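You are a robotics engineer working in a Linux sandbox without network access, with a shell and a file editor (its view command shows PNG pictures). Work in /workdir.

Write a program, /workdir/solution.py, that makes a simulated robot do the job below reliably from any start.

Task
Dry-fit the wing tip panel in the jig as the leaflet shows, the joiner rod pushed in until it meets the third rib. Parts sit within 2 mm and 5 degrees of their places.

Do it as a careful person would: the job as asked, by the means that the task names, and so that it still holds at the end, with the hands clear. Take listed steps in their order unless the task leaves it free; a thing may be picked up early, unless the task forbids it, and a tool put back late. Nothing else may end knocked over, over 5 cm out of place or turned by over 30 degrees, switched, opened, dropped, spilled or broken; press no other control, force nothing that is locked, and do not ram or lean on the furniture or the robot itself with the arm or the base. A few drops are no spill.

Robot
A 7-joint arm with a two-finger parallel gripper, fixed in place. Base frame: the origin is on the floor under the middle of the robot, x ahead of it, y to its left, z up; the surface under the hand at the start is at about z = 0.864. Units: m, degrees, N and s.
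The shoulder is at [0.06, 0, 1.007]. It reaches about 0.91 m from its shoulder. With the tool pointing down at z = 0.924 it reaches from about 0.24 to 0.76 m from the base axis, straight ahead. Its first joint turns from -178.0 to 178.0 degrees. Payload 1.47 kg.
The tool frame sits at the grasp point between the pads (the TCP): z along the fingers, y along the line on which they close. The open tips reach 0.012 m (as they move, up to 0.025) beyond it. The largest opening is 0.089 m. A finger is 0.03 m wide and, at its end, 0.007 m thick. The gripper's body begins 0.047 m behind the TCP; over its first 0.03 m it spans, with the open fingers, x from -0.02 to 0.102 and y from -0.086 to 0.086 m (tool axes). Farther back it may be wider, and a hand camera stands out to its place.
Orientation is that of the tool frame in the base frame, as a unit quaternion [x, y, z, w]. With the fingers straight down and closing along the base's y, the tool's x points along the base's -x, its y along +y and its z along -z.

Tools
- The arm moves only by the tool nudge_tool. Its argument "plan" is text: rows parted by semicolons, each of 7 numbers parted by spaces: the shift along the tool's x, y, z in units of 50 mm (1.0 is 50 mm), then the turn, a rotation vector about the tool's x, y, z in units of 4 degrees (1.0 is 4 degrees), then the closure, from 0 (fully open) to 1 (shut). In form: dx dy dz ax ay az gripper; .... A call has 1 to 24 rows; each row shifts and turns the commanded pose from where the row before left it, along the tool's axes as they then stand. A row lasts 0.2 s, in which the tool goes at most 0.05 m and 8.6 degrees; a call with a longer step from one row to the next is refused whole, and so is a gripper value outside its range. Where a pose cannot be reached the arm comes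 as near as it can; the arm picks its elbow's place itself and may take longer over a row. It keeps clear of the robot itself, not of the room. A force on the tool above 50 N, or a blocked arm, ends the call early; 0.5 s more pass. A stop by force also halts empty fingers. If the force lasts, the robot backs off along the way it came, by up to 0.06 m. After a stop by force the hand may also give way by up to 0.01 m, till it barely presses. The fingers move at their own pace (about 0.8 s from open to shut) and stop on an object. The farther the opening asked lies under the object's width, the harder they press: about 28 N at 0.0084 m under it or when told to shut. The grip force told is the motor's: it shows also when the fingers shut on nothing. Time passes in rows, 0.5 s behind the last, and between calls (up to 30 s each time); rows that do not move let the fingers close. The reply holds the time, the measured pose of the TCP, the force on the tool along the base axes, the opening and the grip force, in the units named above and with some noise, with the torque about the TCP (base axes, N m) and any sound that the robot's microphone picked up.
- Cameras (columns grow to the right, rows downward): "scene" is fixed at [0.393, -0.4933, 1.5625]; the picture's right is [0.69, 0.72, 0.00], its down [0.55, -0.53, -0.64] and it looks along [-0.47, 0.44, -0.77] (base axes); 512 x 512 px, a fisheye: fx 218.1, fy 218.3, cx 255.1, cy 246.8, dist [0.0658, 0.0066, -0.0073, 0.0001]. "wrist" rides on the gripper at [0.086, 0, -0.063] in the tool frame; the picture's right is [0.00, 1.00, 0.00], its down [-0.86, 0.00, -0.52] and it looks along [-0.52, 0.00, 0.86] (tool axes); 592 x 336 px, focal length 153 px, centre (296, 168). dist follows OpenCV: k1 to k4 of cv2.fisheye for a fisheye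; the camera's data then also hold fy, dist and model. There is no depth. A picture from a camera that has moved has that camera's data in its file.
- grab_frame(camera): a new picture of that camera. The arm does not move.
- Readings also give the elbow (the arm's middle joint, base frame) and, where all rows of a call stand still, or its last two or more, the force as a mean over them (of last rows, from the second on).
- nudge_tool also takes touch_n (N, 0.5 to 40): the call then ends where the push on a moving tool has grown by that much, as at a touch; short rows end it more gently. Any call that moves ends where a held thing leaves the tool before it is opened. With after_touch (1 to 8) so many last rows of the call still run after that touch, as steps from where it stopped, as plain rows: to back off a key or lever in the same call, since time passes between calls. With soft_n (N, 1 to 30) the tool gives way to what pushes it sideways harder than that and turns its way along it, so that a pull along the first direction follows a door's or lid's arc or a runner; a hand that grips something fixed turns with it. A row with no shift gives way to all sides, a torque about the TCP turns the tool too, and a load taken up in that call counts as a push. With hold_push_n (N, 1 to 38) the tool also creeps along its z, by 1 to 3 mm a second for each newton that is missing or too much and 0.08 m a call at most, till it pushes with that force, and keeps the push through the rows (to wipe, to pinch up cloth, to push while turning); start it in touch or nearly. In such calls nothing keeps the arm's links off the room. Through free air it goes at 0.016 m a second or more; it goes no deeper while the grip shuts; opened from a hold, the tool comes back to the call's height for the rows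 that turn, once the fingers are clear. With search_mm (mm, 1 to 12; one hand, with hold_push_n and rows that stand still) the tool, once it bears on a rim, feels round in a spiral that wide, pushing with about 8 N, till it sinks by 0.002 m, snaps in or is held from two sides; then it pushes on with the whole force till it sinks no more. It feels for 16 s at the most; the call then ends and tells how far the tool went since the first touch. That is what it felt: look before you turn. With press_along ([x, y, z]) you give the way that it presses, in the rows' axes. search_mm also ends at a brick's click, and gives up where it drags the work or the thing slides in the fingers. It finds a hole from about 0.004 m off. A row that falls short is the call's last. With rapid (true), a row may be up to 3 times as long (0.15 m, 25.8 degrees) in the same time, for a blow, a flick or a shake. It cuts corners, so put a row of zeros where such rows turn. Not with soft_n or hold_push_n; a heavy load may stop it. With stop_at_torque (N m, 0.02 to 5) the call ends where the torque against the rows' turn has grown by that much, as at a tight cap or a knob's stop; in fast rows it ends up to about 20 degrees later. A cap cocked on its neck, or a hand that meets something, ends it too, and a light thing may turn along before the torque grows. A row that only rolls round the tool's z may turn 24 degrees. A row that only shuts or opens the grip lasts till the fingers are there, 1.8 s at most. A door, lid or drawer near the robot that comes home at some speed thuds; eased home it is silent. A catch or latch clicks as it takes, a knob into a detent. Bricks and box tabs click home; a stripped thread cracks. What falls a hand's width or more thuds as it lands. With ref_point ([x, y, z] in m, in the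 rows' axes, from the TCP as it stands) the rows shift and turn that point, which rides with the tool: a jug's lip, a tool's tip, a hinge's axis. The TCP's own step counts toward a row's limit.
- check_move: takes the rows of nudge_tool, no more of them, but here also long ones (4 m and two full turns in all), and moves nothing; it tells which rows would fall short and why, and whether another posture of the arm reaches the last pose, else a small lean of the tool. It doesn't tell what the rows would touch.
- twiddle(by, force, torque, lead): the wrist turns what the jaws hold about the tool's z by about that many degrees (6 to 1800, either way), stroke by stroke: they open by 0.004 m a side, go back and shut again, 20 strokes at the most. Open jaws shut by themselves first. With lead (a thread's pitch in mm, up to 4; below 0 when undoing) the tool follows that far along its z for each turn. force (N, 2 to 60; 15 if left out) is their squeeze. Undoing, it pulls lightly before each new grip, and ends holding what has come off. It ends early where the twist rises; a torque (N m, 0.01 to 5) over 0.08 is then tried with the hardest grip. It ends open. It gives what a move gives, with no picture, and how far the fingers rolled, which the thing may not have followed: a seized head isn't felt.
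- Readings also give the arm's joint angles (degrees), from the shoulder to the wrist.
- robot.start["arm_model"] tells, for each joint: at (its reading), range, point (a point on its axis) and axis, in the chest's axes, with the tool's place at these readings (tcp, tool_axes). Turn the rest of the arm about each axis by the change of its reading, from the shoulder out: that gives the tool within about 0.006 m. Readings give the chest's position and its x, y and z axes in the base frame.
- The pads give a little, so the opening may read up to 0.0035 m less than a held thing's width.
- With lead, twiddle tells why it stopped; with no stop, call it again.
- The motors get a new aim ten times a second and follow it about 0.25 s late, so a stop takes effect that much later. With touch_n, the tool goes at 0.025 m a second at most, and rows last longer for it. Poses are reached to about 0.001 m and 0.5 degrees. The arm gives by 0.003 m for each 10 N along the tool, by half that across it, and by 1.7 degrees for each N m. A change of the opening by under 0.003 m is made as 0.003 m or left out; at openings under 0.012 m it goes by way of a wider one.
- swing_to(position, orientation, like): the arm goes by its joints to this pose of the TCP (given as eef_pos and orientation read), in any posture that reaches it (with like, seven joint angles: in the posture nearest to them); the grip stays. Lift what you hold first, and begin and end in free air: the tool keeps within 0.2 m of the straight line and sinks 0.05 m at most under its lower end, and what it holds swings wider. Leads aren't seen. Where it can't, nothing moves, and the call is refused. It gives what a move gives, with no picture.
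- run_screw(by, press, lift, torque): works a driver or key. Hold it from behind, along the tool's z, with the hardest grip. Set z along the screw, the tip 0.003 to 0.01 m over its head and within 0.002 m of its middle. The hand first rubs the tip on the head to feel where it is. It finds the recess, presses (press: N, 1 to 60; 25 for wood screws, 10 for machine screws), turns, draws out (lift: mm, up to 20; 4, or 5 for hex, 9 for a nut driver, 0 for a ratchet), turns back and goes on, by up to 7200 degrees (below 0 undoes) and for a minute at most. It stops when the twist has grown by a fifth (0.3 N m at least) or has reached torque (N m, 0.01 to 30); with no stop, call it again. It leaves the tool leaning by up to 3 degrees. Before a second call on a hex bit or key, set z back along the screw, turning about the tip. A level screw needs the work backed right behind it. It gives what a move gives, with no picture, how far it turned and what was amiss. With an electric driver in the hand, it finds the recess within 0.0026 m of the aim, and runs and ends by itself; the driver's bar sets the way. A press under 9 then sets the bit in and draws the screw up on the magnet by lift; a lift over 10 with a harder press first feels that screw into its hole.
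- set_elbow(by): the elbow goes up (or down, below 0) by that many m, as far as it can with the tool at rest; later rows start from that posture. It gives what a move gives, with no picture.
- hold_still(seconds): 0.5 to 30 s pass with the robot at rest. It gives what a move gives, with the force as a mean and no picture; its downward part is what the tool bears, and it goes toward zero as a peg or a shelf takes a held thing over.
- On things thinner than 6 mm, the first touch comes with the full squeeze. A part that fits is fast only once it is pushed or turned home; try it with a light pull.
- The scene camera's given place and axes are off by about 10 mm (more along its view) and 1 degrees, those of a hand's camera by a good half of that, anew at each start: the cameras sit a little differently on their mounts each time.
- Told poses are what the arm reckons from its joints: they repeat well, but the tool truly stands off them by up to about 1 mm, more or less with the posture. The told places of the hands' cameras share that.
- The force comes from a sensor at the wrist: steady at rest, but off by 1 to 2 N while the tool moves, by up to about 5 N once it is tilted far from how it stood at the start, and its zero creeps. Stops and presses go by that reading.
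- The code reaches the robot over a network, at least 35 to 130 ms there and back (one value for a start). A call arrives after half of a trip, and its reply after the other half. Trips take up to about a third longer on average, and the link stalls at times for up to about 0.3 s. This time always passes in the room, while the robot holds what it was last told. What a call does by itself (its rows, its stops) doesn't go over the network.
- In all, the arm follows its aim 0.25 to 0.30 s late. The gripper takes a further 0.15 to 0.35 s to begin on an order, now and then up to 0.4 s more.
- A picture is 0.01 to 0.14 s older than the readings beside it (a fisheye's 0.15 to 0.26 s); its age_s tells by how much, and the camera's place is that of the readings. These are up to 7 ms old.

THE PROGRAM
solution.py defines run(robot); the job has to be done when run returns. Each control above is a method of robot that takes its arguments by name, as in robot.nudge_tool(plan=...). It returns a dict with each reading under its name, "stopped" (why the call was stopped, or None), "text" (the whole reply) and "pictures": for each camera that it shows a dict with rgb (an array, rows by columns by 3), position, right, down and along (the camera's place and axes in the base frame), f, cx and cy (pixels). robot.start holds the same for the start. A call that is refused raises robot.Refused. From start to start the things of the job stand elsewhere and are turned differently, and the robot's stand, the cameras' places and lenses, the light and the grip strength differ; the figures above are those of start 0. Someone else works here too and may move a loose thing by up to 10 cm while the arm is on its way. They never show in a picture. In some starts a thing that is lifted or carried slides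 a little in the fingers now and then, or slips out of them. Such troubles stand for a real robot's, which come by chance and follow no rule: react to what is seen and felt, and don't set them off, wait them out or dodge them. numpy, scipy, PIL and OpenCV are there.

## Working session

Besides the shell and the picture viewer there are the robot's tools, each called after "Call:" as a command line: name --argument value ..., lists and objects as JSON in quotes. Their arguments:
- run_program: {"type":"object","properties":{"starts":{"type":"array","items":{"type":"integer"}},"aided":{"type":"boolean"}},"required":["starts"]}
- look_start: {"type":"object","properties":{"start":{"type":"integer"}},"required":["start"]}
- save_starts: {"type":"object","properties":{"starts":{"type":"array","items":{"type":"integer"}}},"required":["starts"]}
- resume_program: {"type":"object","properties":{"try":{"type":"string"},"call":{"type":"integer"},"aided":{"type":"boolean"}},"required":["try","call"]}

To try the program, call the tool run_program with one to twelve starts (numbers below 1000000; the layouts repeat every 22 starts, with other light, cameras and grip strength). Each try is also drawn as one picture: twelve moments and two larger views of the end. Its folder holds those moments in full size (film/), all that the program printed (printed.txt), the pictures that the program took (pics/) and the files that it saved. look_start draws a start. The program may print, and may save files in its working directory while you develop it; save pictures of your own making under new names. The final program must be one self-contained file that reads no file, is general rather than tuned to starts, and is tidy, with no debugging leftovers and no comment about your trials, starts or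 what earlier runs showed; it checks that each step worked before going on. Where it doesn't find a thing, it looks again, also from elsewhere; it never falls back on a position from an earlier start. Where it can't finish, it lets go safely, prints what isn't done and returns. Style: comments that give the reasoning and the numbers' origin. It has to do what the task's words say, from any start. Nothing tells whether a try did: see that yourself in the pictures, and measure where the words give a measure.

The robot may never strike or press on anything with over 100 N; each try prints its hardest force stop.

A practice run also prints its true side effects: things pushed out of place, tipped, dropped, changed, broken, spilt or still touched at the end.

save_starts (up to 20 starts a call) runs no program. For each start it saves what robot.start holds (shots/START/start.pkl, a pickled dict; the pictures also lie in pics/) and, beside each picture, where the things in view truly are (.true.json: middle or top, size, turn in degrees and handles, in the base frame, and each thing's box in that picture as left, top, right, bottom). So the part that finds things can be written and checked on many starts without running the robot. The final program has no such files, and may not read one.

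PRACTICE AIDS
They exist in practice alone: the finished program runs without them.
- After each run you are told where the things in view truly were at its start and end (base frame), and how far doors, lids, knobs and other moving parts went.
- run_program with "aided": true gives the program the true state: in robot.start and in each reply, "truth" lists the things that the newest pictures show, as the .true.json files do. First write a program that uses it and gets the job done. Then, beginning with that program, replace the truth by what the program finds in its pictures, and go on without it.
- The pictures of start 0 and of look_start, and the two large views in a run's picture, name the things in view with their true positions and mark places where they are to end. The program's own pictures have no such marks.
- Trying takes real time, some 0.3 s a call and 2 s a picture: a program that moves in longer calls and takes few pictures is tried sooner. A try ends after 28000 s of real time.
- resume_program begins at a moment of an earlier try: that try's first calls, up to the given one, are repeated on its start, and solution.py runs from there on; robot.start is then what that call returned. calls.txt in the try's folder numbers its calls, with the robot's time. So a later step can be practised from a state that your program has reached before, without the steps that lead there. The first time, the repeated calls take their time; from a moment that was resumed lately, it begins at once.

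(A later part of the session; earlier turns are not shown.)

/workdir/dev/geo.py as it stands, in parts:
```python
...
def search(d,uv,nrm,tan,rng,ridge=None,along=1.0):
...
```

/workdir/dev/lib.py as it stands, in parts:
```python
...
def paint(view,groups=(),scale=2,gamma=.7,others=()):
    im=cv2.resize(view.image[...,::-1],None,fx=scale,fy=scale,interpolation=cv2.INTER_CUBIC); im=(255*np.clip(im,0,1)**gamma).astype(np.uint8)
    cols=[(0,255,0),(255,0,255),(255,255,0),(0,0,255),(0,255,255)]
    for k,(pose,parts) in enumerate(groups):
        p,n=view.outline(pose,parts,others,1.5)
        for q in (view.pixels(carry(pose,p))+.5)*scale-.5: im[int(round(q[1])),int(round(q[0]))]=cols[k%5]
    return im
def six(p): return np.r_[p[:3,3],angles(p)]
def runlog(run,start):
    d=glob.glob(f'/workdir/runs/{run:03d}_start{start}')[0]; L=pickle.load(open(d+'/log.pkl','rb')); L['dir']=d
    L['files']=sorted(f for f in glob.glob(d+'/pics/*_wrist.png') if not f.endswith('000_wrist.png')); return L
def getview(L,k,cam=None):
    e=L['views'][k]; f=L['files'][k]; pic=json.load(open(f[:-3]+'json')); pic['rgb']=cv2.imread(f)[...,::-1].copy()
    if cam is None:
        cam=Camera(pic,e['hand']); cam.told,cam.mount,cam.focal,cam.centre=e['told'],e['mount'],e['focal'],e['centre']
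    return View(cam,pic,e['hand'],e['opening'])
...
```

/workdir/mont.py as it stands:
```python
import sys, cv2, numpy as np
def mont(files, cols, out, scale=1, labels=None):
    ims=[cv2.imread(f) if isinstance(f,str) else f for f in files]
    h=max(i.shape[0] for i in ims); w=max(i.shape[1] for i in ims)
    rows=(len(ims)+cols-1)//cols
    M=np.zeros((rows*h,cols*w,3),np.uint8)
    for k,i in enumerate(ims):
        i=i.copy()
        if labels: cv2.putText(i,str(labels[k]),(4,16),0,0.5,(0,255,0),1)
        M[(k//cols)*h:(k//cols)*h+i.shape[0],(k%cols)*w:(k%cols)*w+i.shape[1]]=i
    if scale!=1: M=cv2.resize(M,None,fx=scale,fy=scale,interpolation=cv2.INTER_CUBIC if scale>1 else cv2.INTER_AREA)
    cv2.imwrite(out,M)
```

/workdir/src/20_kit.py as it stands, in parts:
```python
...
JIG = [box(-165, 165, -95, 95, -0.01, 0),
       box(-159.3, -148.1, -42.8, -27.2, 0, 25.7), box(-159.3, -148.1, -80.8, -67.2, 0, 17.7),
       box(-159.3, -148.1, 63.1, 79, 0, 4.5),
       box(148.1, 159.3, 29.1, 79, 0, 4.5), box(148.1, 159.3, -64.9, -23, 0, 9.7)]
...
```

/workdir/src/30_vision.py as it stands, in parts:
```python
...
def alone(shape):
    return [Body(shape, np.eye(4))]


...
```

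```bash
cd /workdir; cat runs/024_start12/notes.txt | cut -c1-200
```

```text
KEEP survey t 27.1
main spar stand [-0.74  0.39 -0.33  0.06 -0.    0.48] 0.84
   part [-0.67  0.23 -0.17 -0.03 -0.01  0.8 ] 0.98 [0.14 0.05 0.21 0.17 0.13 0.02]
   grip 2.8 [ 0.5  0.3 -0.2] [ 0.03  0.17 -0.6  -0.08  0.09  0.21] on part [-50.   -0.    9.5 180.    0.    0. ]
   lifted 2.8 [ 0.   0.  -0.8]
   in hand [ 0.14 -0.07  0.2   0.13  0.16  0.01] 0.88 2.8
   jig [-0.13 -0.07  0.11 -0.09 -0.03  0.01] 0.91
    post [-1.33  0.22 12.85 -0.08 -0.17 -0.12]
    down True [-1.19 -0.03 -0.25 -0.08 -0.17 -0.07] [-0.14  0.28  0.5 ] [-0.    0.01 -0.01]
KEEP spar t 56.8
trailing edge stand [ 0.03 -0.13 -0.34 -0.08 -0.03 -0.21] 0.86
   part [0.02 0.11 0.17 0.01 0.06 0.45] 0.98 [0.09 0.03 0.18 0.25 0.09 0.03]
   grip 26.0 [-0.2  0.4 -0.3] [ 0.15  0.32 -0.3   0.22  0.05  0.1 ] on part [ 50.    0.   -1.2 180.    0.    0. ]
   lifted 26.0 [ 0.5  0.1 -0.2]
   in hand [ 0.18  0.05  0.83 -0.66 -0.51 -0.06] 0.94 26.0
   jig [-0.01  0.02  0.11 -0.04 -0.03  0.  ] 0.86
    down True [ 0.5   0.18  1.79 -0.07 -0.18  0.19] [-0.    0.29  0.06] [-0.06 -0.01  0.01]
      sweep (2.5, 0, 0, 0, 0, 0) False [-0.42  0.68  0.92]
    down True [-0.    0.03  0.91 -0.09  0.19  0.27] [0.07 0.18 0.88] [-0.04  0.18  0.02]
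      sweep (2.5, 0, 0, 0, 0, 0) False [-1.13  0.71  2.33]
    down True [ 0.28 -0.05  0.72 -0.09  0.18  0.17] [-0.92  0.05  1.  ] [-0.01  0.13 -0.04]
      sweep (2.5, 0, 0, 0, 0, 0) False [-1.2   0.64  2.34]
    down True [ 0.28 -0.05  0.72 -0.09  0.18  0.17] [-1.2   0.74  0.82] [-0.03 -0.03  0.  ]
      sweep (2.5, 0, 0, 0, 0, 0) False [-1.06  0.78  2.32]
    down True [ 0.14 -0.33  0.75 -0.09  0.18  0.17] [-0.99  0.41  1.06] [-0.05 -0.02 -0.01]
      sweep (2.5, 0, 0, 0, 0, 0) False [-1.2   1.05  2.19]
    down True [ 0.14 -0.61  0.79 -0.09  0.18  0.17] [-0.85  0.55  1.04] [-0.05 -0.01 -0.01]
      sweep (2.5, 0, 0, 0, 0, 0) False [-0.21  0.64  2.34]
    down True [-0.07 -0.68  0.8  -0.09  0.18  0.17] [-0.14  0.41  1.06] [-0.07 -0.02 -0.01]
      sweep (2.5, 0, 0, 0, 0, 0) False [-1.56  0.85  2.31]
    GAVE UP
    guides [ 0.23 -2.03  1.1  -0.03  0.32  0.05] [-1.27  2.14  2.36] [-0.11 -0.02 -0.08]
   press (-100, 75, 3.7)
    down True [-0.66  0.44 -0.62 -0.17 -0.06  0.02] [-0.21  0.35  0.4 ] [-0.08 -0.06 -0.02]
   press (100, 75, 3.7)
    down True [-1.05 -0.55 -0.92 -0.17 -0.06  0.02] [-0.21  0.49  0.5 ] [-0.06 -0.04 -0.01]
KEEP edge t 128.3
rib 2 of the holder stand [-0.03  0.05 -0.02  0.03 -0.    0.12] 0.89
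   part [-0.1  -0.01  0.02  0.1  -0.15 -0.01] 0.84 [0.06 0.25 0.26 0.27 0.16 0.05]
   grip 2.8 [ 0.3  0.2 -0.1] [ 0.48  0.62 -0.    0.31 -0.22 -0.1 ] on part [ -0.   0.   6.  90. -10.   0.]
   lifted 2.8 [-0.2  0.5  0.1]
   in hand [ 0.13 -0.12  0.25 -0.56 -0.24  0.21] 0.92 2.8
   jig [-0.02 -0.09  0.19  0.05 -0.02  0.05] 0.86
   slot [-0.39 -0.02 -0.15] 0.95 notch [-0.19 -0.09  0.03] 0.88
    down True [-0.35  1.01  7.97 -0.04  0.04 -0.02] [-0.14  0.71  0.5 ] [-0.06 -0.04 -0.01]
      sweep (0, 2, 0, 0, 0, 0) True [-0.5   0.64  0.7 ]
    down True [-0.25  0.86  7.66 -0.19 -0.02 -0.02] [-0.35  0.64  0.6 ] [-0.1  -0.09 -0.02]
      sweep (2, 0, 0, 0, 0, 0) False [0.71 0.28 0.4 ]
    down False [-0.03  0.93  0.46 -0.19 -0.01 -0.13] [0.07 0.64 0.  ] [-0.08 -0.08  0.01]
KEEP rib1 t 172.0
rib 5 of the holder stand [-0.38  0.16 -0.14 -0.02 -0.05  0.21] 0.87
   part [-0.01  0.26  0.12 -0.04 -0.13 -0.04] 0.83 [0.05 0.27 0.26 0.27 0.16 0.05]
   grip 2.8 [0.5 0.1 0.1] [ 0.09  0.38 -0.48 -0.02 -0.15  0.14] on part [ -0.   0.   6.  90. -10.   0.]
   lifted 2.8 [-0.3 -0.1  0.3]
   in hand [-0.55 -0.33  0.27 -0.35 -0.23  0.42] 0.96 2.8
   jig [ 0.07 -0.13  0.12  0.02  0.    0.01] 0.86
   slot [-0.6   0.16 -0.14] 0.96 notch [-0.4   0.45 -0.14] 0.84
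    down True [ 0.18  1.02 16.49 -0.24  0.21  0.06] [0.35 0.21 0.5 ] [-0.07 -0.03  0.  ]
      sweep (0, 2, 0, 0, 0, 0) False [-0.21  0.49  0.  ]
    down True [ 0.11  0.52  7.59 -0.24  0.21  0.06] [-0.07  0.21 -0.2 ] [-0.04 -0.04 -0.01]
      sweep (2, 0, 0, 0, 0, 0) False [ 1.41  0.29 -0.5 ]
    down False [-0.05  0.7   0.4  -0.03  0.12  0.05] [ 0.57 -0.14  1.1 ] [ 0.01 -0.06  0.01]
KEEP rib2 t 203.2
rib 1 of the holder stand [ 0.26 -0.25 -0.08  0.01 -0.12  0.21] 0.9
   part [ 0.12  0.13 -0.17  0.11 -0.36  0.01] 0.97 [0.06 0.24 0.25 0.27 0.15 0.05]
   grip 3.2 [0.5 0.4 0. ] [ 0.36 -0.04 -0.32 -0.06 -0.02  0.03] on part [ -0.   0.   6.  90. -10.   0.]
   lifted 3.2 [ 0.   0.4 -0.5]
   in hand [ 0.   -0.   -0.01 -0.17 -0.04 -0.06] 0.73 3.2
   jig [-0.06 -0.14  0.09 -0.01 -0.04 -0.01] 0.86
   slot [-0.43  0.16 -0.15] 0.91 notch [-0.03  0.29 -0.25] 0.91
    down True [ 0.3   0.14  6.83  0.11 -0.1   0.22] [-0.    0.85  0.1 ] [-0.11 -0.02 -0.01]
      sweep (0, 2, 0, 0, 0, 0) False [-0.22  1.48  0.8 ]
    down False [-0.33 -0.64  0.21 -0.16 -0.12  0.17] [0.14 0.57 0.2 ] [-0.08 -0.02 -0.02]
KEEP rib3 t 230.4
rib 3 of the holder stand [ 0.17  0.07 -0.47 -0.02 -0.17  0.11] 0.89
   part [-0.11 -0.    0.08 -0.19 -0.17 -0.01] 0.98 [0.06 0.26 0.26 0.27 0.15 0.05]
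   grip 3.2 [ 0.3  0.4 -0.3] [-0.73 -0.08 -0.59 -0.08 -0.02  0.06] on part [  0.   0.   6.  90. -10.   0.]
   lifted 3.2 [0.6 0.4 0.1]
   in hand [-0.   -0.1   0.   -0.41  0.01 -0.03] 0.91 3.2
   jig [ 0.11 -0.27  0.11  0.01 -0.02 -0.01] 0.85
   slot [-0.68 -0.29 -0.  ] 0.95 notch [-0.4   0.27 -0.26] 0.86
    down False [ 0.07 -0.12  0.09 -0.12 -0.16  0.14] [-0.    0.28 -0.3 ] [-0.04 -0.04  0.  ]
KEEP rib4 t 251.7
rib 4 of the holder stand [-0.25  0.13 -0.67  0.04 -0.17  0.21] 0.89
   part [ 0.03 -0.07 -0.05 -0.03 -0.3   0.05] 0.95 [0.05 0.31 0.27 0.27 0.15 0.05]
   grip 3.2 [ 0.5  0.1 -0.2] [-0.42  0.31  0.3   0.06  0.01 -0.06] on part [  0.   0.   6.  90. -10.   0.]
   lifted 3.2 [0.2 0.2 0. ]
   in hand [-0.52  0.14  0.02 -0.24  0.01 -0.28] 0.86 3.2
   jig [-0.1   0.03 -0.03 -0.03 -0.04  0.  ] 0.83
   slot [-0.38 -0.4  -0.3 ] 0.9 notch [-0.35  0.24 -0.46] 0.89
    down True [ 0.   -0.4   6.18 -0.02 -0.1  -0.25] [ 0.21  0.07 -0.1 ] [-0.02 -0.01 -0.01]
      sweep (0, 2, 0, 0, 0, 0) True [-0.07  1.06 -0.2 ]
    down False [ 0.1  -0.56  0.08  0.09 -0.14 -0.25] [ 0.42  0.28 -0.3 ] [-0.03  0.04 -0.01]
KEEP rib5 t 279.0
rib 6 of the holder stand [-0.09  0.01 -0.88 -0.07  0.1  -0.02] 0.85
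   part [ 0.15 -0.34  0.02  0.06 -0.39  0.01] 0.95 [0.06 0.31 0.27 0.27 0.15 0.05]
   grip 3.2 [0.3 0.3 0.4] [0.37 0.24 0.26 0.03 0.21 0.1 ] on part [  0.  -0.   6.  90. -10.   0.]
   lifted 3.2 [ 0.   0.7 -0.2]
   in hand [ 0.46 -0.1  -0.08 -0.73  0.04 -0.04] 0.91 3.2
   jig [ 0.25  0.1  -0.01 -0.01  0.01 -0.04] 0.79
   slot [ 0.63 -0.29 -0.03] 0.92 notch [-0.27  0.23 -0.32] 0.93
    down True [ 0.4   0.24  7.45 -0.05 -0.22  0.02] [-0.28  0.28 -0.2 ] [-0.04 -0.04 -0.01]
      sweep (0, 2, 0, 0, 0, 0) True [-0.77  0.78 -0.1 ]
    down True [ 0.08 -0.21  1.94 -0.21 -0.02 -0.07] [-1.06  0.64 -0.3 ] [-0.04  0.01 -0.02]
KEEP rib6 t 305.0
   flips 0.95 0.5
tip block stand [-0.23  1.81 -1.72 -0.24  0.01  0.03] 0.97
   part [-0.01  0.02 -0.12 -0.    0.01  0.08] 0.98 [0.09 0.12 0.23 0.22 0.19 0.07]
   grip 19.6 [0.2 0.2 0. ] [ 0.33 -0.38  0.79  0.21  0.03 -0.09] on part [  0.   -10.    14.   -90.06  -7.96   0.8 ]
   lifted 19.6 [ 0.5 -0.4  1.1]
    staged [-0.05  0.04 -2.03 -0.15 -0.06 -0.07]
   flips 0.96 0.51
tip block stand [-0.43  0.32 -0.17 -0.13  0.03 -0.19] 0.99
   part [-0.01 -0.02 -0.06 -0.02  0.03 -0.29] 1.0 [0.08 0.08 0.22 0.22 0.19 0.07]
   grip 19.6 [ 0.  -0.1  0.3] [ 0.14  0.25 -0.7   0.17  0.    0.  ] on part [  0.  -22.   20.5  90.    0.    0. ]
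   lifted 19.6 [ 0.   0.  -0.1]
   in hand [ 0.19 -0.08  0.09  0.21  0.67 -0.01] 0.98 19.6
   jig [-0.02  0.14  0.01  0.04  0.01  0.01] 0.87
    rib [-1.78 -0.3  19.58 -0.03 -0.06  0.07]
    down True [-1.35 -0.16 16.08 -0.03 -0.06  0.07] [ 0.71  0.   -0.2 ] [0.02 0.02 0.  ]
      sweep (0, 2, 0, 0, 0, 0) False [0.35 0.07 0.  ]
    down True [-1.1  -0.24 14.24 -0.14 -0.01  0.07] [ 0.07  0.07 -0.6 ] [0. 0. 0.]
      sweep (0, 2, 0, 0, 0, 0) False [ 0.07  0.21 -0.1 ]
    down False [-1.08  0.8   7.1   0.01  0.05  0.07] [ 0.28 -0.42  3.  ] [0.01 0.01 0.02]
   press (138, -33, 27)
    down False [ 0.47  0.96 -0.93  0.24 -0.12 -0.24] [0.28 0.14 1.5 ] [0.07 0.03 0.  ]
KEEP block t 392.7
leading edge dowel stand [ 0.21 -0.18 -0.73  0.03 -0.04  0.17] 0.76
   part [ 0.19 -0.66 -0.27 -0.45  0.02  0.03] 0.87 [0.09 0.08 0.27 0.3  0.15 0.05]
   grip 5.6 [0.  0.5 0.5] [-0.44  0.59 -0.4   0.01  0.04 -0.02] on part [-39.5    1.04  -4.89 180.     0.   -12.  ]
   lifted 5.6 [-0.1  0.   0.9]
   in hand [-0.07  0.09  0.13 -0.01 -0.24 -0.18] 0.72 5.6
   jig [ 0.04 -0.06  0.25 -0.15 -0.02  0.05] 0.92
    down True [-0.33  0.02 -0.65 -0.17 -0.17 -0.19] [-0.57  0.28  1.1 ] [ 0.03 -0.07  0.  ]
KEEP nose t 414.0
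top spar stand [ 0.11 -0.03 -0.48 -0.05 -0.16  0.02] 0.88
   part [ 0.21 -0.02  0.12  0.01  0.1  -0.04] 1.0 [0.11 0.04 0.26 0.27 0.15 0.02]
   grip 6.4 [-0.3 -0.1  0.2] [ 0.16 -0.33  0.38 -0.02 -0.1   0.05] on part [-39.5   0.   -1.  180.    0.    0. ]
   lifted 6.4 [-0.6  0.1 -0.1]
   in hand [-0.12 -0.02  0.34 -0.15 -0.23 -0.01] 0.99 6.4
   jig [ 0.08  0.23 -0.09 -0.14 -0.03  0.03] 0.91
    down True [-0.16  0.03  0.64 -0.12 -0.11 -0.15] [-0.35 -0.21  1.2 ] [0.01 0.   0.01]
KEEP cap t 432.7
joiner rod stand [-0.49  0.04 -0.24 -0.03  0.03 -0.91] 0.81
   part [ 0.43  0.14  0.09 -0.07 -0.   -0.  ] 0.97 [0.3  0.03 0.27 0.3  0.2  0.04]
   grip 10.0 [-0.6  0.4  0.4] [-0.58 -0.22  0.1   0.09  0.01  0.11] on part [-63.   0.  -5.   0.   0.   0.]
   lifted 10.0 [ 0.   0.2 -0.4]
   roll 7.0
   in hand [-1.57  0.08 -0.65  0.05  0.63 -0.23] 0.94 10.0
   jig [ 0.29 -0.01  0.07 -0.09 -0.01 -0.01] 0.91
    peck 0.0 0.0 True [ 0.3   0.49  0.93 -0.11 -0.01  0.12] [-0.92 -0.07  0.2 ]
    peck -0.4 0.3 True [ 0.85  0.37 -0.34 -0.17 -0.16  0.11] [-0.28  0.28  0.1 ]
    peck 0.1 -0.7 False [ 6.38  0.01 -1.37 -0.03  0.39  0.15] [-0.21 -0.07 -0.1 ]
    peck 0.0 0.0 True [ 0.55 -0.16  0.76 -0.07 -0.12  0.12] [-0.78  0.07 -0.2 ]
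    peck -0.4 0.3 True [ 0.32  0.07  0.75 -0.29 -0.43 -0.42] [-0.42 -0.28 -0.2 ]
    peck 0.1 -0.7 False [ 7.08  0.14 -1.09 -0.05  0.76  0.02] [-0.5   0.21 -0.2 ]
    fed [-52.94  -0.1   -1.08   0.06   0.76  -0.06]
    pushed [-155.18    3.62   -5.64   -0.11    0.13    0.32]
KEEP rod t 487.6
```

View /workdir/runs/024_start12/film.png

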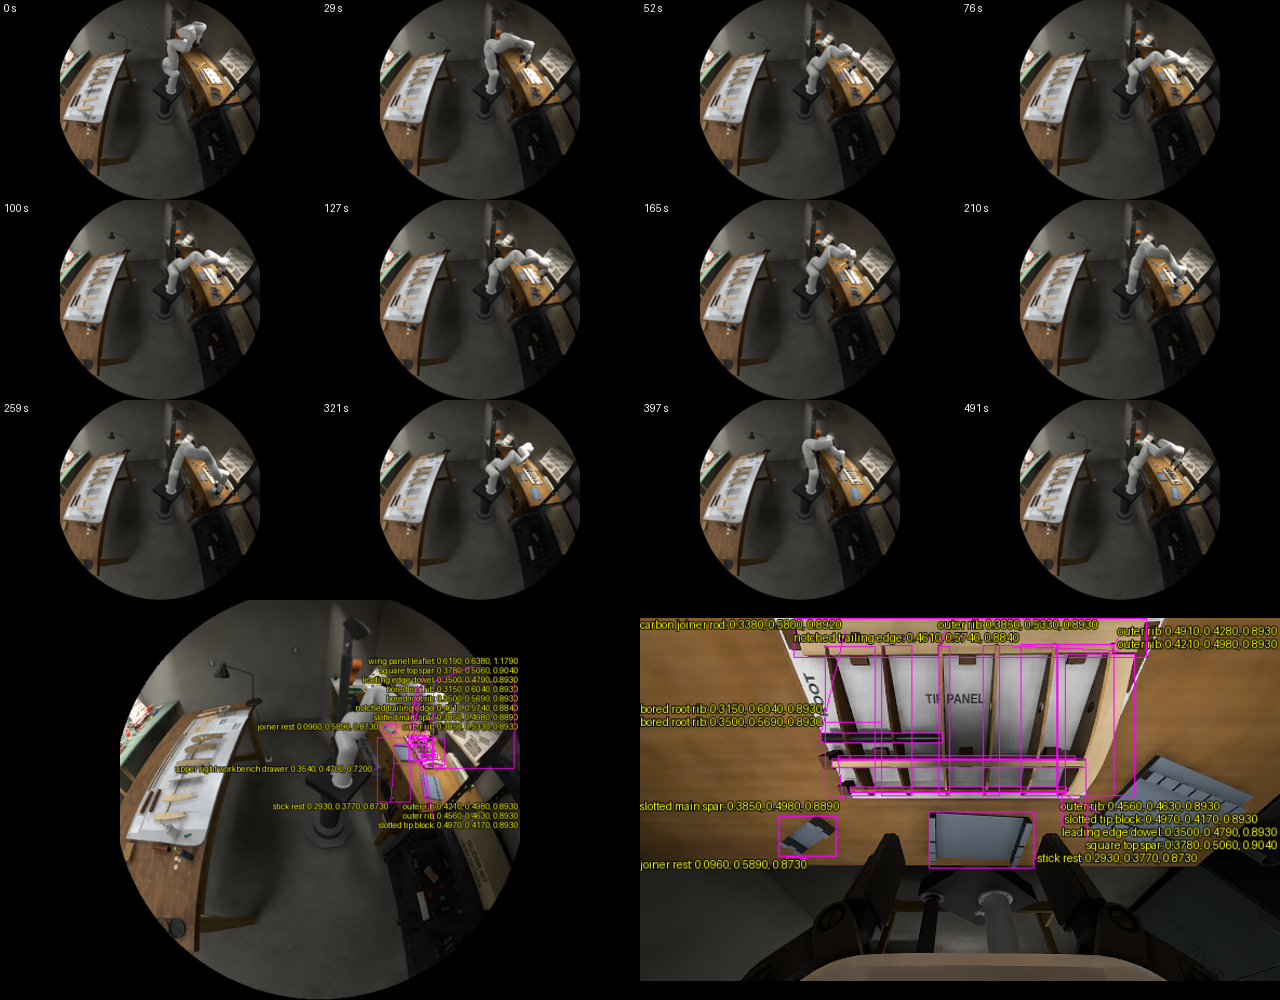

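```bash
cd /workdir; sed -n '/KEEP cap/,$p' runs/025_start13/notes.txt | cut -c1-150; python3 - <<'E'
exec(open('/workdir/dev/lib.py').read())
L=runlog(24,12); J=L['jig']; print(six(J))
for t in L['calls'][-1]['truth']: print(t)
E
```

```text
KEEP cap t 436.8
joiner rod stand [-0.17 -0.02 -0.23  0.17  0.15 -0.18] 0.81
   part [ 0.64  0.06 -0.08 -0.05 -0.01 -0.  ] 0.93
   grip 9.9 [-0.1  0.3  0. ] [ 0.61 -0.43 -0.16 -0.05 -0.05 -0.1 ] on part [-63.   0.  -5.   0.   0.   0.]
   roll 5.0
   in hand [-1.57 -0.16 -0.79  0.02  0.71 -0.23] 0.84 9.9 jig [ 0.15 -1.48 -0.19 -0.04  0.   -0.03]
    peck 0.0 0.0 True [ 0.78  0.28 -0.84 -0.05 -0.02 -0.15] [-0.28  0.42 -0.2 ]
    peck -0.4 0.3 True [ 0.19 -0.05  0.12 -0.2   0.04 -0.15] [-1.27  0.28 -0.2 ]
    peck 0.1 -0.7 True [ 0.38 -0.02 -0.81 -0.02  0.47  0.38] [-1.2   0.35 -0.2 ]
    peck 0.5 0.7 True [ 0.54  1.23 -0.06 -0.12 -0.19  0.35] [-1.2   0.49 -0.2 ]
    peck -1.0 -0.2 True [ 0.27 -0.18  0.79 -0.11 -0.17 -0.16] [-1.42  0.28 -0.2 ]
    peck 0.9 -0.6 True [ 0.46  0.48 -0.73 -0.13  0.43  0.27] [-0.92  0.63 -0.1 ]
    peck -0.3 1.2 True [ 0.38  0.04  0.52 -0.07 -0.28 -0.17] [-1.27  0.28 -0.5 ]
    peck -0.6 -1.2 True [ 0.24 -0.24 -0.17 -0.02  0.5  -0.24] [-1.27  0.42 -0.3 ]
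    peck 1.3 0.5 True [ 0.4   0.9  -0.15  0.05 -0.01  0.72] [-0.99  0.56 -0.3 ]
    peck -1.4 0.6 True [ 0.29 -1.07 -0.01  0.04 -0.22 -0.52] [-0.71  0.56 -0.3 ]
    peck 0.7 -1.4 False [ 7.07  1.09 -1.69  0.06  0.87  0.5 ] [-0.21  0.35 -0.3 ]
    peck 0.0 0.0 True [ 0.36  0.88 -1.25  0.01  0.12  0.  ] [-0.64  0.49 -0.1 ]
    peck -0.4 0.3 True [ 0.29 -0.2   1.14  0.04 -0.24 -0.01] [-1.2   0.49 -0.4 ]
    peck 0.1 -0.7 True [ 0.21 -0.59 -0.72  0.    0.75 -0.12] [-0.71  0.42 -0.1 ]
    peck 0.5 0.7 True [ 0.37  1.25 -0.36 -0.   -0.78  0.69] [-1.27  0.42 -0.2 ]
    peck -1.0 -0.2 True [ 0.08 -1.21  0.01  0.08  0.32 -1.12] [-0.71  0.42 -0.6 ]
    peck 0.9 -0.6 True [ 0.72  1.46 -1.    0.1   0.74  1.11] [-0.78  0.63 -0.4 ]
    peck -0.3 1.2 True [ 0.31 -0.54  2.68 -0.   -1.61 -0.22] [-0.85  0.7  -0.3 ]
    peck -0.6 -1.2 True [ 0.09 -0.63 -0.87  0.19  1.22 -0.72] [-0.99  0.84 -0.2 ]
    peck 1.3 0.5 True [ 0.59  1.43  0.15  0.12 -0.51  1.42] [-0.92  0.49  0.  ]
    peck -1.4 0.6 True [ 0.28 -0.3   0.56  0.12 -0.66 -1.16] [-0.92  0.35  0.1 ]
    peck 0.7 -1.4 False [ 6.83  1.14 -1.61 -0.19  1.74  0.94] [-0.36  0.49 -0.1 ]
    fed [-53.76   1.56  -2.21   0.94   1.74  -0.18]
    pushed [-154.93    4.48   -5.82    0.24    0.06   -0.15]
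   inspect [-0.73 -0.16 -1.34  0.    0.67  0.16] 0.59 2.1
    combed [ 0.4  -1.89 -1.74  0.01  2.76  0.36] 0.68 4.87
KEEP rod t 531.6
[410.19 523.1  880.2  -45.06   0.     0.  ]
{'name': 'slotted main spar', 'centre': [0.385, 0.498, 0.889], 'size': [0.295, 0.003, 0.018], 'yaw': -45.0, 'tilt': 0, 'foot_top_z': [0.88, 0.898]}
{'name': 'notched trailing edge', 'centre': [0.461, 0.574, 0.884], 'size': [0.295, 0.026, 0.008], 'yaw': -45.0, 'tilt': 0, 'foot_top_z': [0.88, 0.888]}
{'name': 'bored root rib', 'centre': [0.35, 0.569, 0.893], 'size': [0.003, 0.15, 0.027], 'yaw': -45.0, 'tilt': 0, 'foot_top_z': [0.88, 0.907]}
{'name': 'bored root rib', 'centre': [0.315, 0.604, 0.893], 'size': [0.003, 0.15, 0.027], 'yaw': -45.0, 'tilt': 0, 'foot_top_z': [0.88, 0.907]}
{'name': 'outer rib', 'centre': [0.385, 0.533, 0.893], 'size': [0.003, 0.15, 0.027], 'yaw': -45.0, 'tilt': 0, 'foot_top_z': [0.88, 0.907]}
{'name': 'outer rib', 'centre': [0.421, 0.498, 0.893], 'size': [0.003, 0.15, 0.027], 'yaw': -45.0, 'tilt': 0, 'foot_top_z': [0.88, 0.907]}
{'name': 'outer rib', 'centre': [0.456, 0.463, 0.893], 'size': [0.003, 0.15, 0.027], 'yaw': -45.0, 'tilt': 0, 'foot_top_z': [0.88, 0.907]}
{'name': 'outer rib', 'centre': [0.491, 0.428, 0.893], 'size': [0.003, 0.15, 0.027], 'yaw': -45.0, 'tilt': 0, 'foot_top_z': [0.88, 0.907]}
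{'name': 'slotted tip block', 'centre': [0.497, 0.417, 0.893], 'size': [0.02, 0.143, 0.027], 'yaw': -45.0, 'tilt': 0, 'foot_top_z': [0.88, 0.907]}
{'name': 'leading edge dowel', 'centre': [0.35, 0.479, 0.893], 'size': [0.273, 0.006, 0.006], 'yaw': -45.0, 'tilt': 13, 'foot_top_z': [0.89, 0.897]}
{'name': 'square top spar', 'centre': [0.378, 0.506, 0.904], 'size': [0.273, 0.006, 0.006], 'yaw': -45.0, 'tilt': 0, 'foot_top_z': [0.901, 0.907]}
{'name': 'carbon joiner rod', 'centre': [0.338, 0.58, 0.892], 'size': [0.13, 0.01, 0.01], 'yaw': 135.0, 'tilt': 13, 'foot_top_z': [0.886, 0.898]}
{'name': 'stick rest', 'centre': [0.293, 0.377, 0.873], 'size': [0.16, 0.104, 0.018], 'yaw': -49.0, 'tilt': 0, 'foot_top_z': [0.864, 0.882]}
{'name': 'upper right workbench drawer', 'centre': [0.354, 0.47, 0.72], 'handles': [[0.221, 0.344, 0.729]], 'moves': 'slides', 'axis': [-0.71, -0.71, 0.0], 'now': 0.0, 'shut_open': [0.0, 0.3]}
{'name': 'wing panel leaflet', 'centre': [0.619, 0.638, 1.179], 'size': [0.42, 0.136, 0.29], 'yaw': -45.0, 'tilt': 0, 'foot_top_z': [1.034, 1.324]}
{'name': 'joiner rest', 'centre': [0.096, 0.589, 0.873], 'size': [0.09, 0.036, 0.018], 'yaw': -12.0, 'tilt': 0, 'foot_top_z': [0.864, 0.882]}
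```

```bash
cd /workdir; for r in 21 22 24 25; do echo RUN $r; python3 dev/slips.py $r 2>&1 | cut -c1-190; done; grep -n -i "left the tool" -r runs/025_start10/calls.txt | head -3; tail -12 runs/025_start10/printed.txt | cut -c1-300
```

```text
RUN 21
1 last ['KEEP spar t 63.7'] gave up 0 pecks 0 <run_path>.Trouble: the arm did not get through (stopped in row 1: the force on the tool p
2 last ['KEEP spar t 63.6'] gave up 0 pecks 0 <run_path>.Trouble: the arm did not get through (out of reach)
3 last ['KEEP spar t 62.7'] gave up 0 pecks 0 <run_path>.Trouble: the arm did not get through (out of reach)
4 last ['KEEP spar t 64.2'] gave up 0 pecks 0 <run_path>.Trouble: the arm did not get through (out of reach)
5 last ['KEEP spar t 71.5'] gave up 0 pecks 0 <run_path>.Trouble: the arm did not get through (out of reach)
6 last ['KEEP spar t 59.8'] gave up 0 pecks 0 <run_path>.Trouble: the arm did not get through (stopped in row 1: the force on the tool p
7 last ['KEEP spar t 65.2'] gave up 0 pecks 0 <run_path>.Trouble: the arm did not get through (out of reach)
9 last ['KEEP spar t 67.5'] gave up 0 pecks 0 <run_path>.Trouble: the arm did not get through (stopped in row 1: the force on the tool p
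RUN 22
1 last ['KEEP edge t 108.5'] gave up 0 pecks 0 <run_path>.Trouble: the arm did not get through (out of reach)
2 last ['KEEP rib6 t 300.7'] gave up 0 pecks 0 <run_path>.Trouble: it does not go down
3 last ['KEEP rib5 t 309.9'] gave up 0 pecks 0 <run_path>.Trouble: it does not go down
5 last ['KEEP rod t 537.3'] gave up 0 pecks 18 
6 last ['KEEP spar t 56.1'] gave up 0 pecks 0 <run_path>.Trouble: it does not go down
9 last ['KEEP edge t 123.7'] gave up 0 pecks 0 <run_path>.Trouble: it does not go down
RUN 24
0 last ['KEEP rib6 t 263.3'] gave up 0 pecks 0 <run_path>.Trouble: the arm did not get through (out of reach)
4 last ['KEEP rib6 t 280.7'] gave up 0 pecks 0 <run_path>.Trouble: the arm did not get through (out of reach)
   call 34 t 68.5 notched trailing edge moved in hand [ 0.58 -0.41 -3.  ] total [ 0.58 -0.41 -3.  ] tilt 2 w 0.026 hz 939 None
7 last ['KEEP rod t 460.7'] gave up 0 pecks 2 
   call 103 t 181.8 outer rib moved in hand [-0.66 -0.33 -3.24] total [-0.66 -0.33 -3.24] tilt 0 w 0.0033 hz 938 None
9 last ['KEEP rib6 t 317.2'] gave up 0 pecks 0 <run_path>.Trouble: the arm did not get through (out of reach)
10 last ['KEEP rib6 t 296.1'] gave up 0 pecks 0 <run_path>.Trouble: the arm did not get through (out of reach)
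11 last ['KEEP rod t 482.4'] gave up 0 pecks 2 
   call 286 t 459.3 carbon joiner rod moved in hand [ 1.56  1.98 -0.33] total [ 1.56  1.98 -0.33] tilt 13 w 0.0099 hz 938 None
12 last ['KEEP rod t 487.6'] gave up 1 pecks 6 
13 last ['KEEP rib6 t 288.1'] gave up 0 pecks 0 <run_path>.Trouble: the arm did not get through (out of reach)
RUN 25
0 last ['KEEP rib6 t 296.9'] gave up 6 pecks 0 <run_path>.Trouble: the tip block does not go into its place
10 last ['KEEP spar t 68.6'] gave up 0 pecks 0 <run_path>.Trouble: the arm did not get through (stopped in row 4: the held thing left the
   call 16 t 44.5 slotted main spar moved in hand [ 0.58 -0.14 -2.8 ] total [ 0.58 -0.14 -2.8 ] tilt 2 w 0.0027 hz 909 None
   call 42 t 80.2 notched trailing edge moved in hand [ -0.77   0.12 -25.6 ] total [ -0.77   0.12 -25.6 ] tilt 0 w 0.0 hz 906 stopped in row 4: the held thing left the tool; the commanded po
13 last ['KEEP rod t 531.6'] gave up 0 pecks 22 
14 last ['KEEP rod t 593.4'] gave up 2 pecks 43 
Trouble('the arm did not get through (stopped in row 4: the held thing left the tool; the commanded pose is now the measured one)')
```

```bash
cd /workdir; python3 - <<'E'
import glob,re,numpy as np
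np.set_printoptions(precision=2,suppress=True)
A=[];R=[]
for f in glob.glob('runs/02[245]_start*/notes.txt'):
    t=open(f).read(); rod='KEEP cap' in t and t.split('KEEP cap')[1]
    for m in re.finditer(r'jig \[([^\]]*)\]',t): A.append([float(x) for x in m.group(1).split()])
    if rod:
        m=re.search(r'jig \[([^\]]*)\]',rod); print(f,m and m.group(1))
A=np.array(A); print(len(A),A.mean(0),A.std(0),np.abs(A).max(0),np.percentile(np.abs(A),95,axis=0))
E
python3 - <<'E'
exec(open('/workdir/dev/lib.py').read())
L=runlog(25,13); J=L['jig']
for k,e in enumerate(L['views']):
    if k>len(L['views'])-4: print(k,six(inv(J)@e['hand']),e['opening'])
k=len(L['views'])-2; v=getview(L,k)
im=paint(v,[(J,alone(JIG))],scale=2); cv2.imwrite('/workdir/v/a.png',im)
E
```

```text
runs/024_start11/notes.txt  0.1   0.09  0.05  0.05  0.03 -0.02
runs/022_start5/notes.txt -0.38  0.09 -0.61  0.   -0.02 -0.02
runs/024_start12/notes.txt  0.29 -0.01  0.07 -0.09 -0.01 -0.01
runs/025_start14/notes.txt  0.   -1.21 -0.24 -0.03  0.01 -0.01
runs/024_start7/notes.txt  0.25  0.7   0.14 -0.07 -0.04 -0.05
runs/025_start13/notes.txt  0.15 -1.48 -0.19 -0.04  0.   -0.03
149 [-0.01 -0.04 -0.01  0.03 -0.03  0.  ] [0.21 0.36 0.21 0.09 0.08 0.03] [0.62 1.48 0.66 0.3  0.22 0.1 ] [0.39 0.87 0.4  0.22 0.17 0.05]
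57 [-233.16 -167.44   42.7   171.16   -0.04   -0.07] 21.1
58 [-265.29  -10.16   11.79    0.1     0.27    5.02] 9.9
59 [-91.51 -10.1   59.1   89.95  -0.04   0.25] 0.0
```

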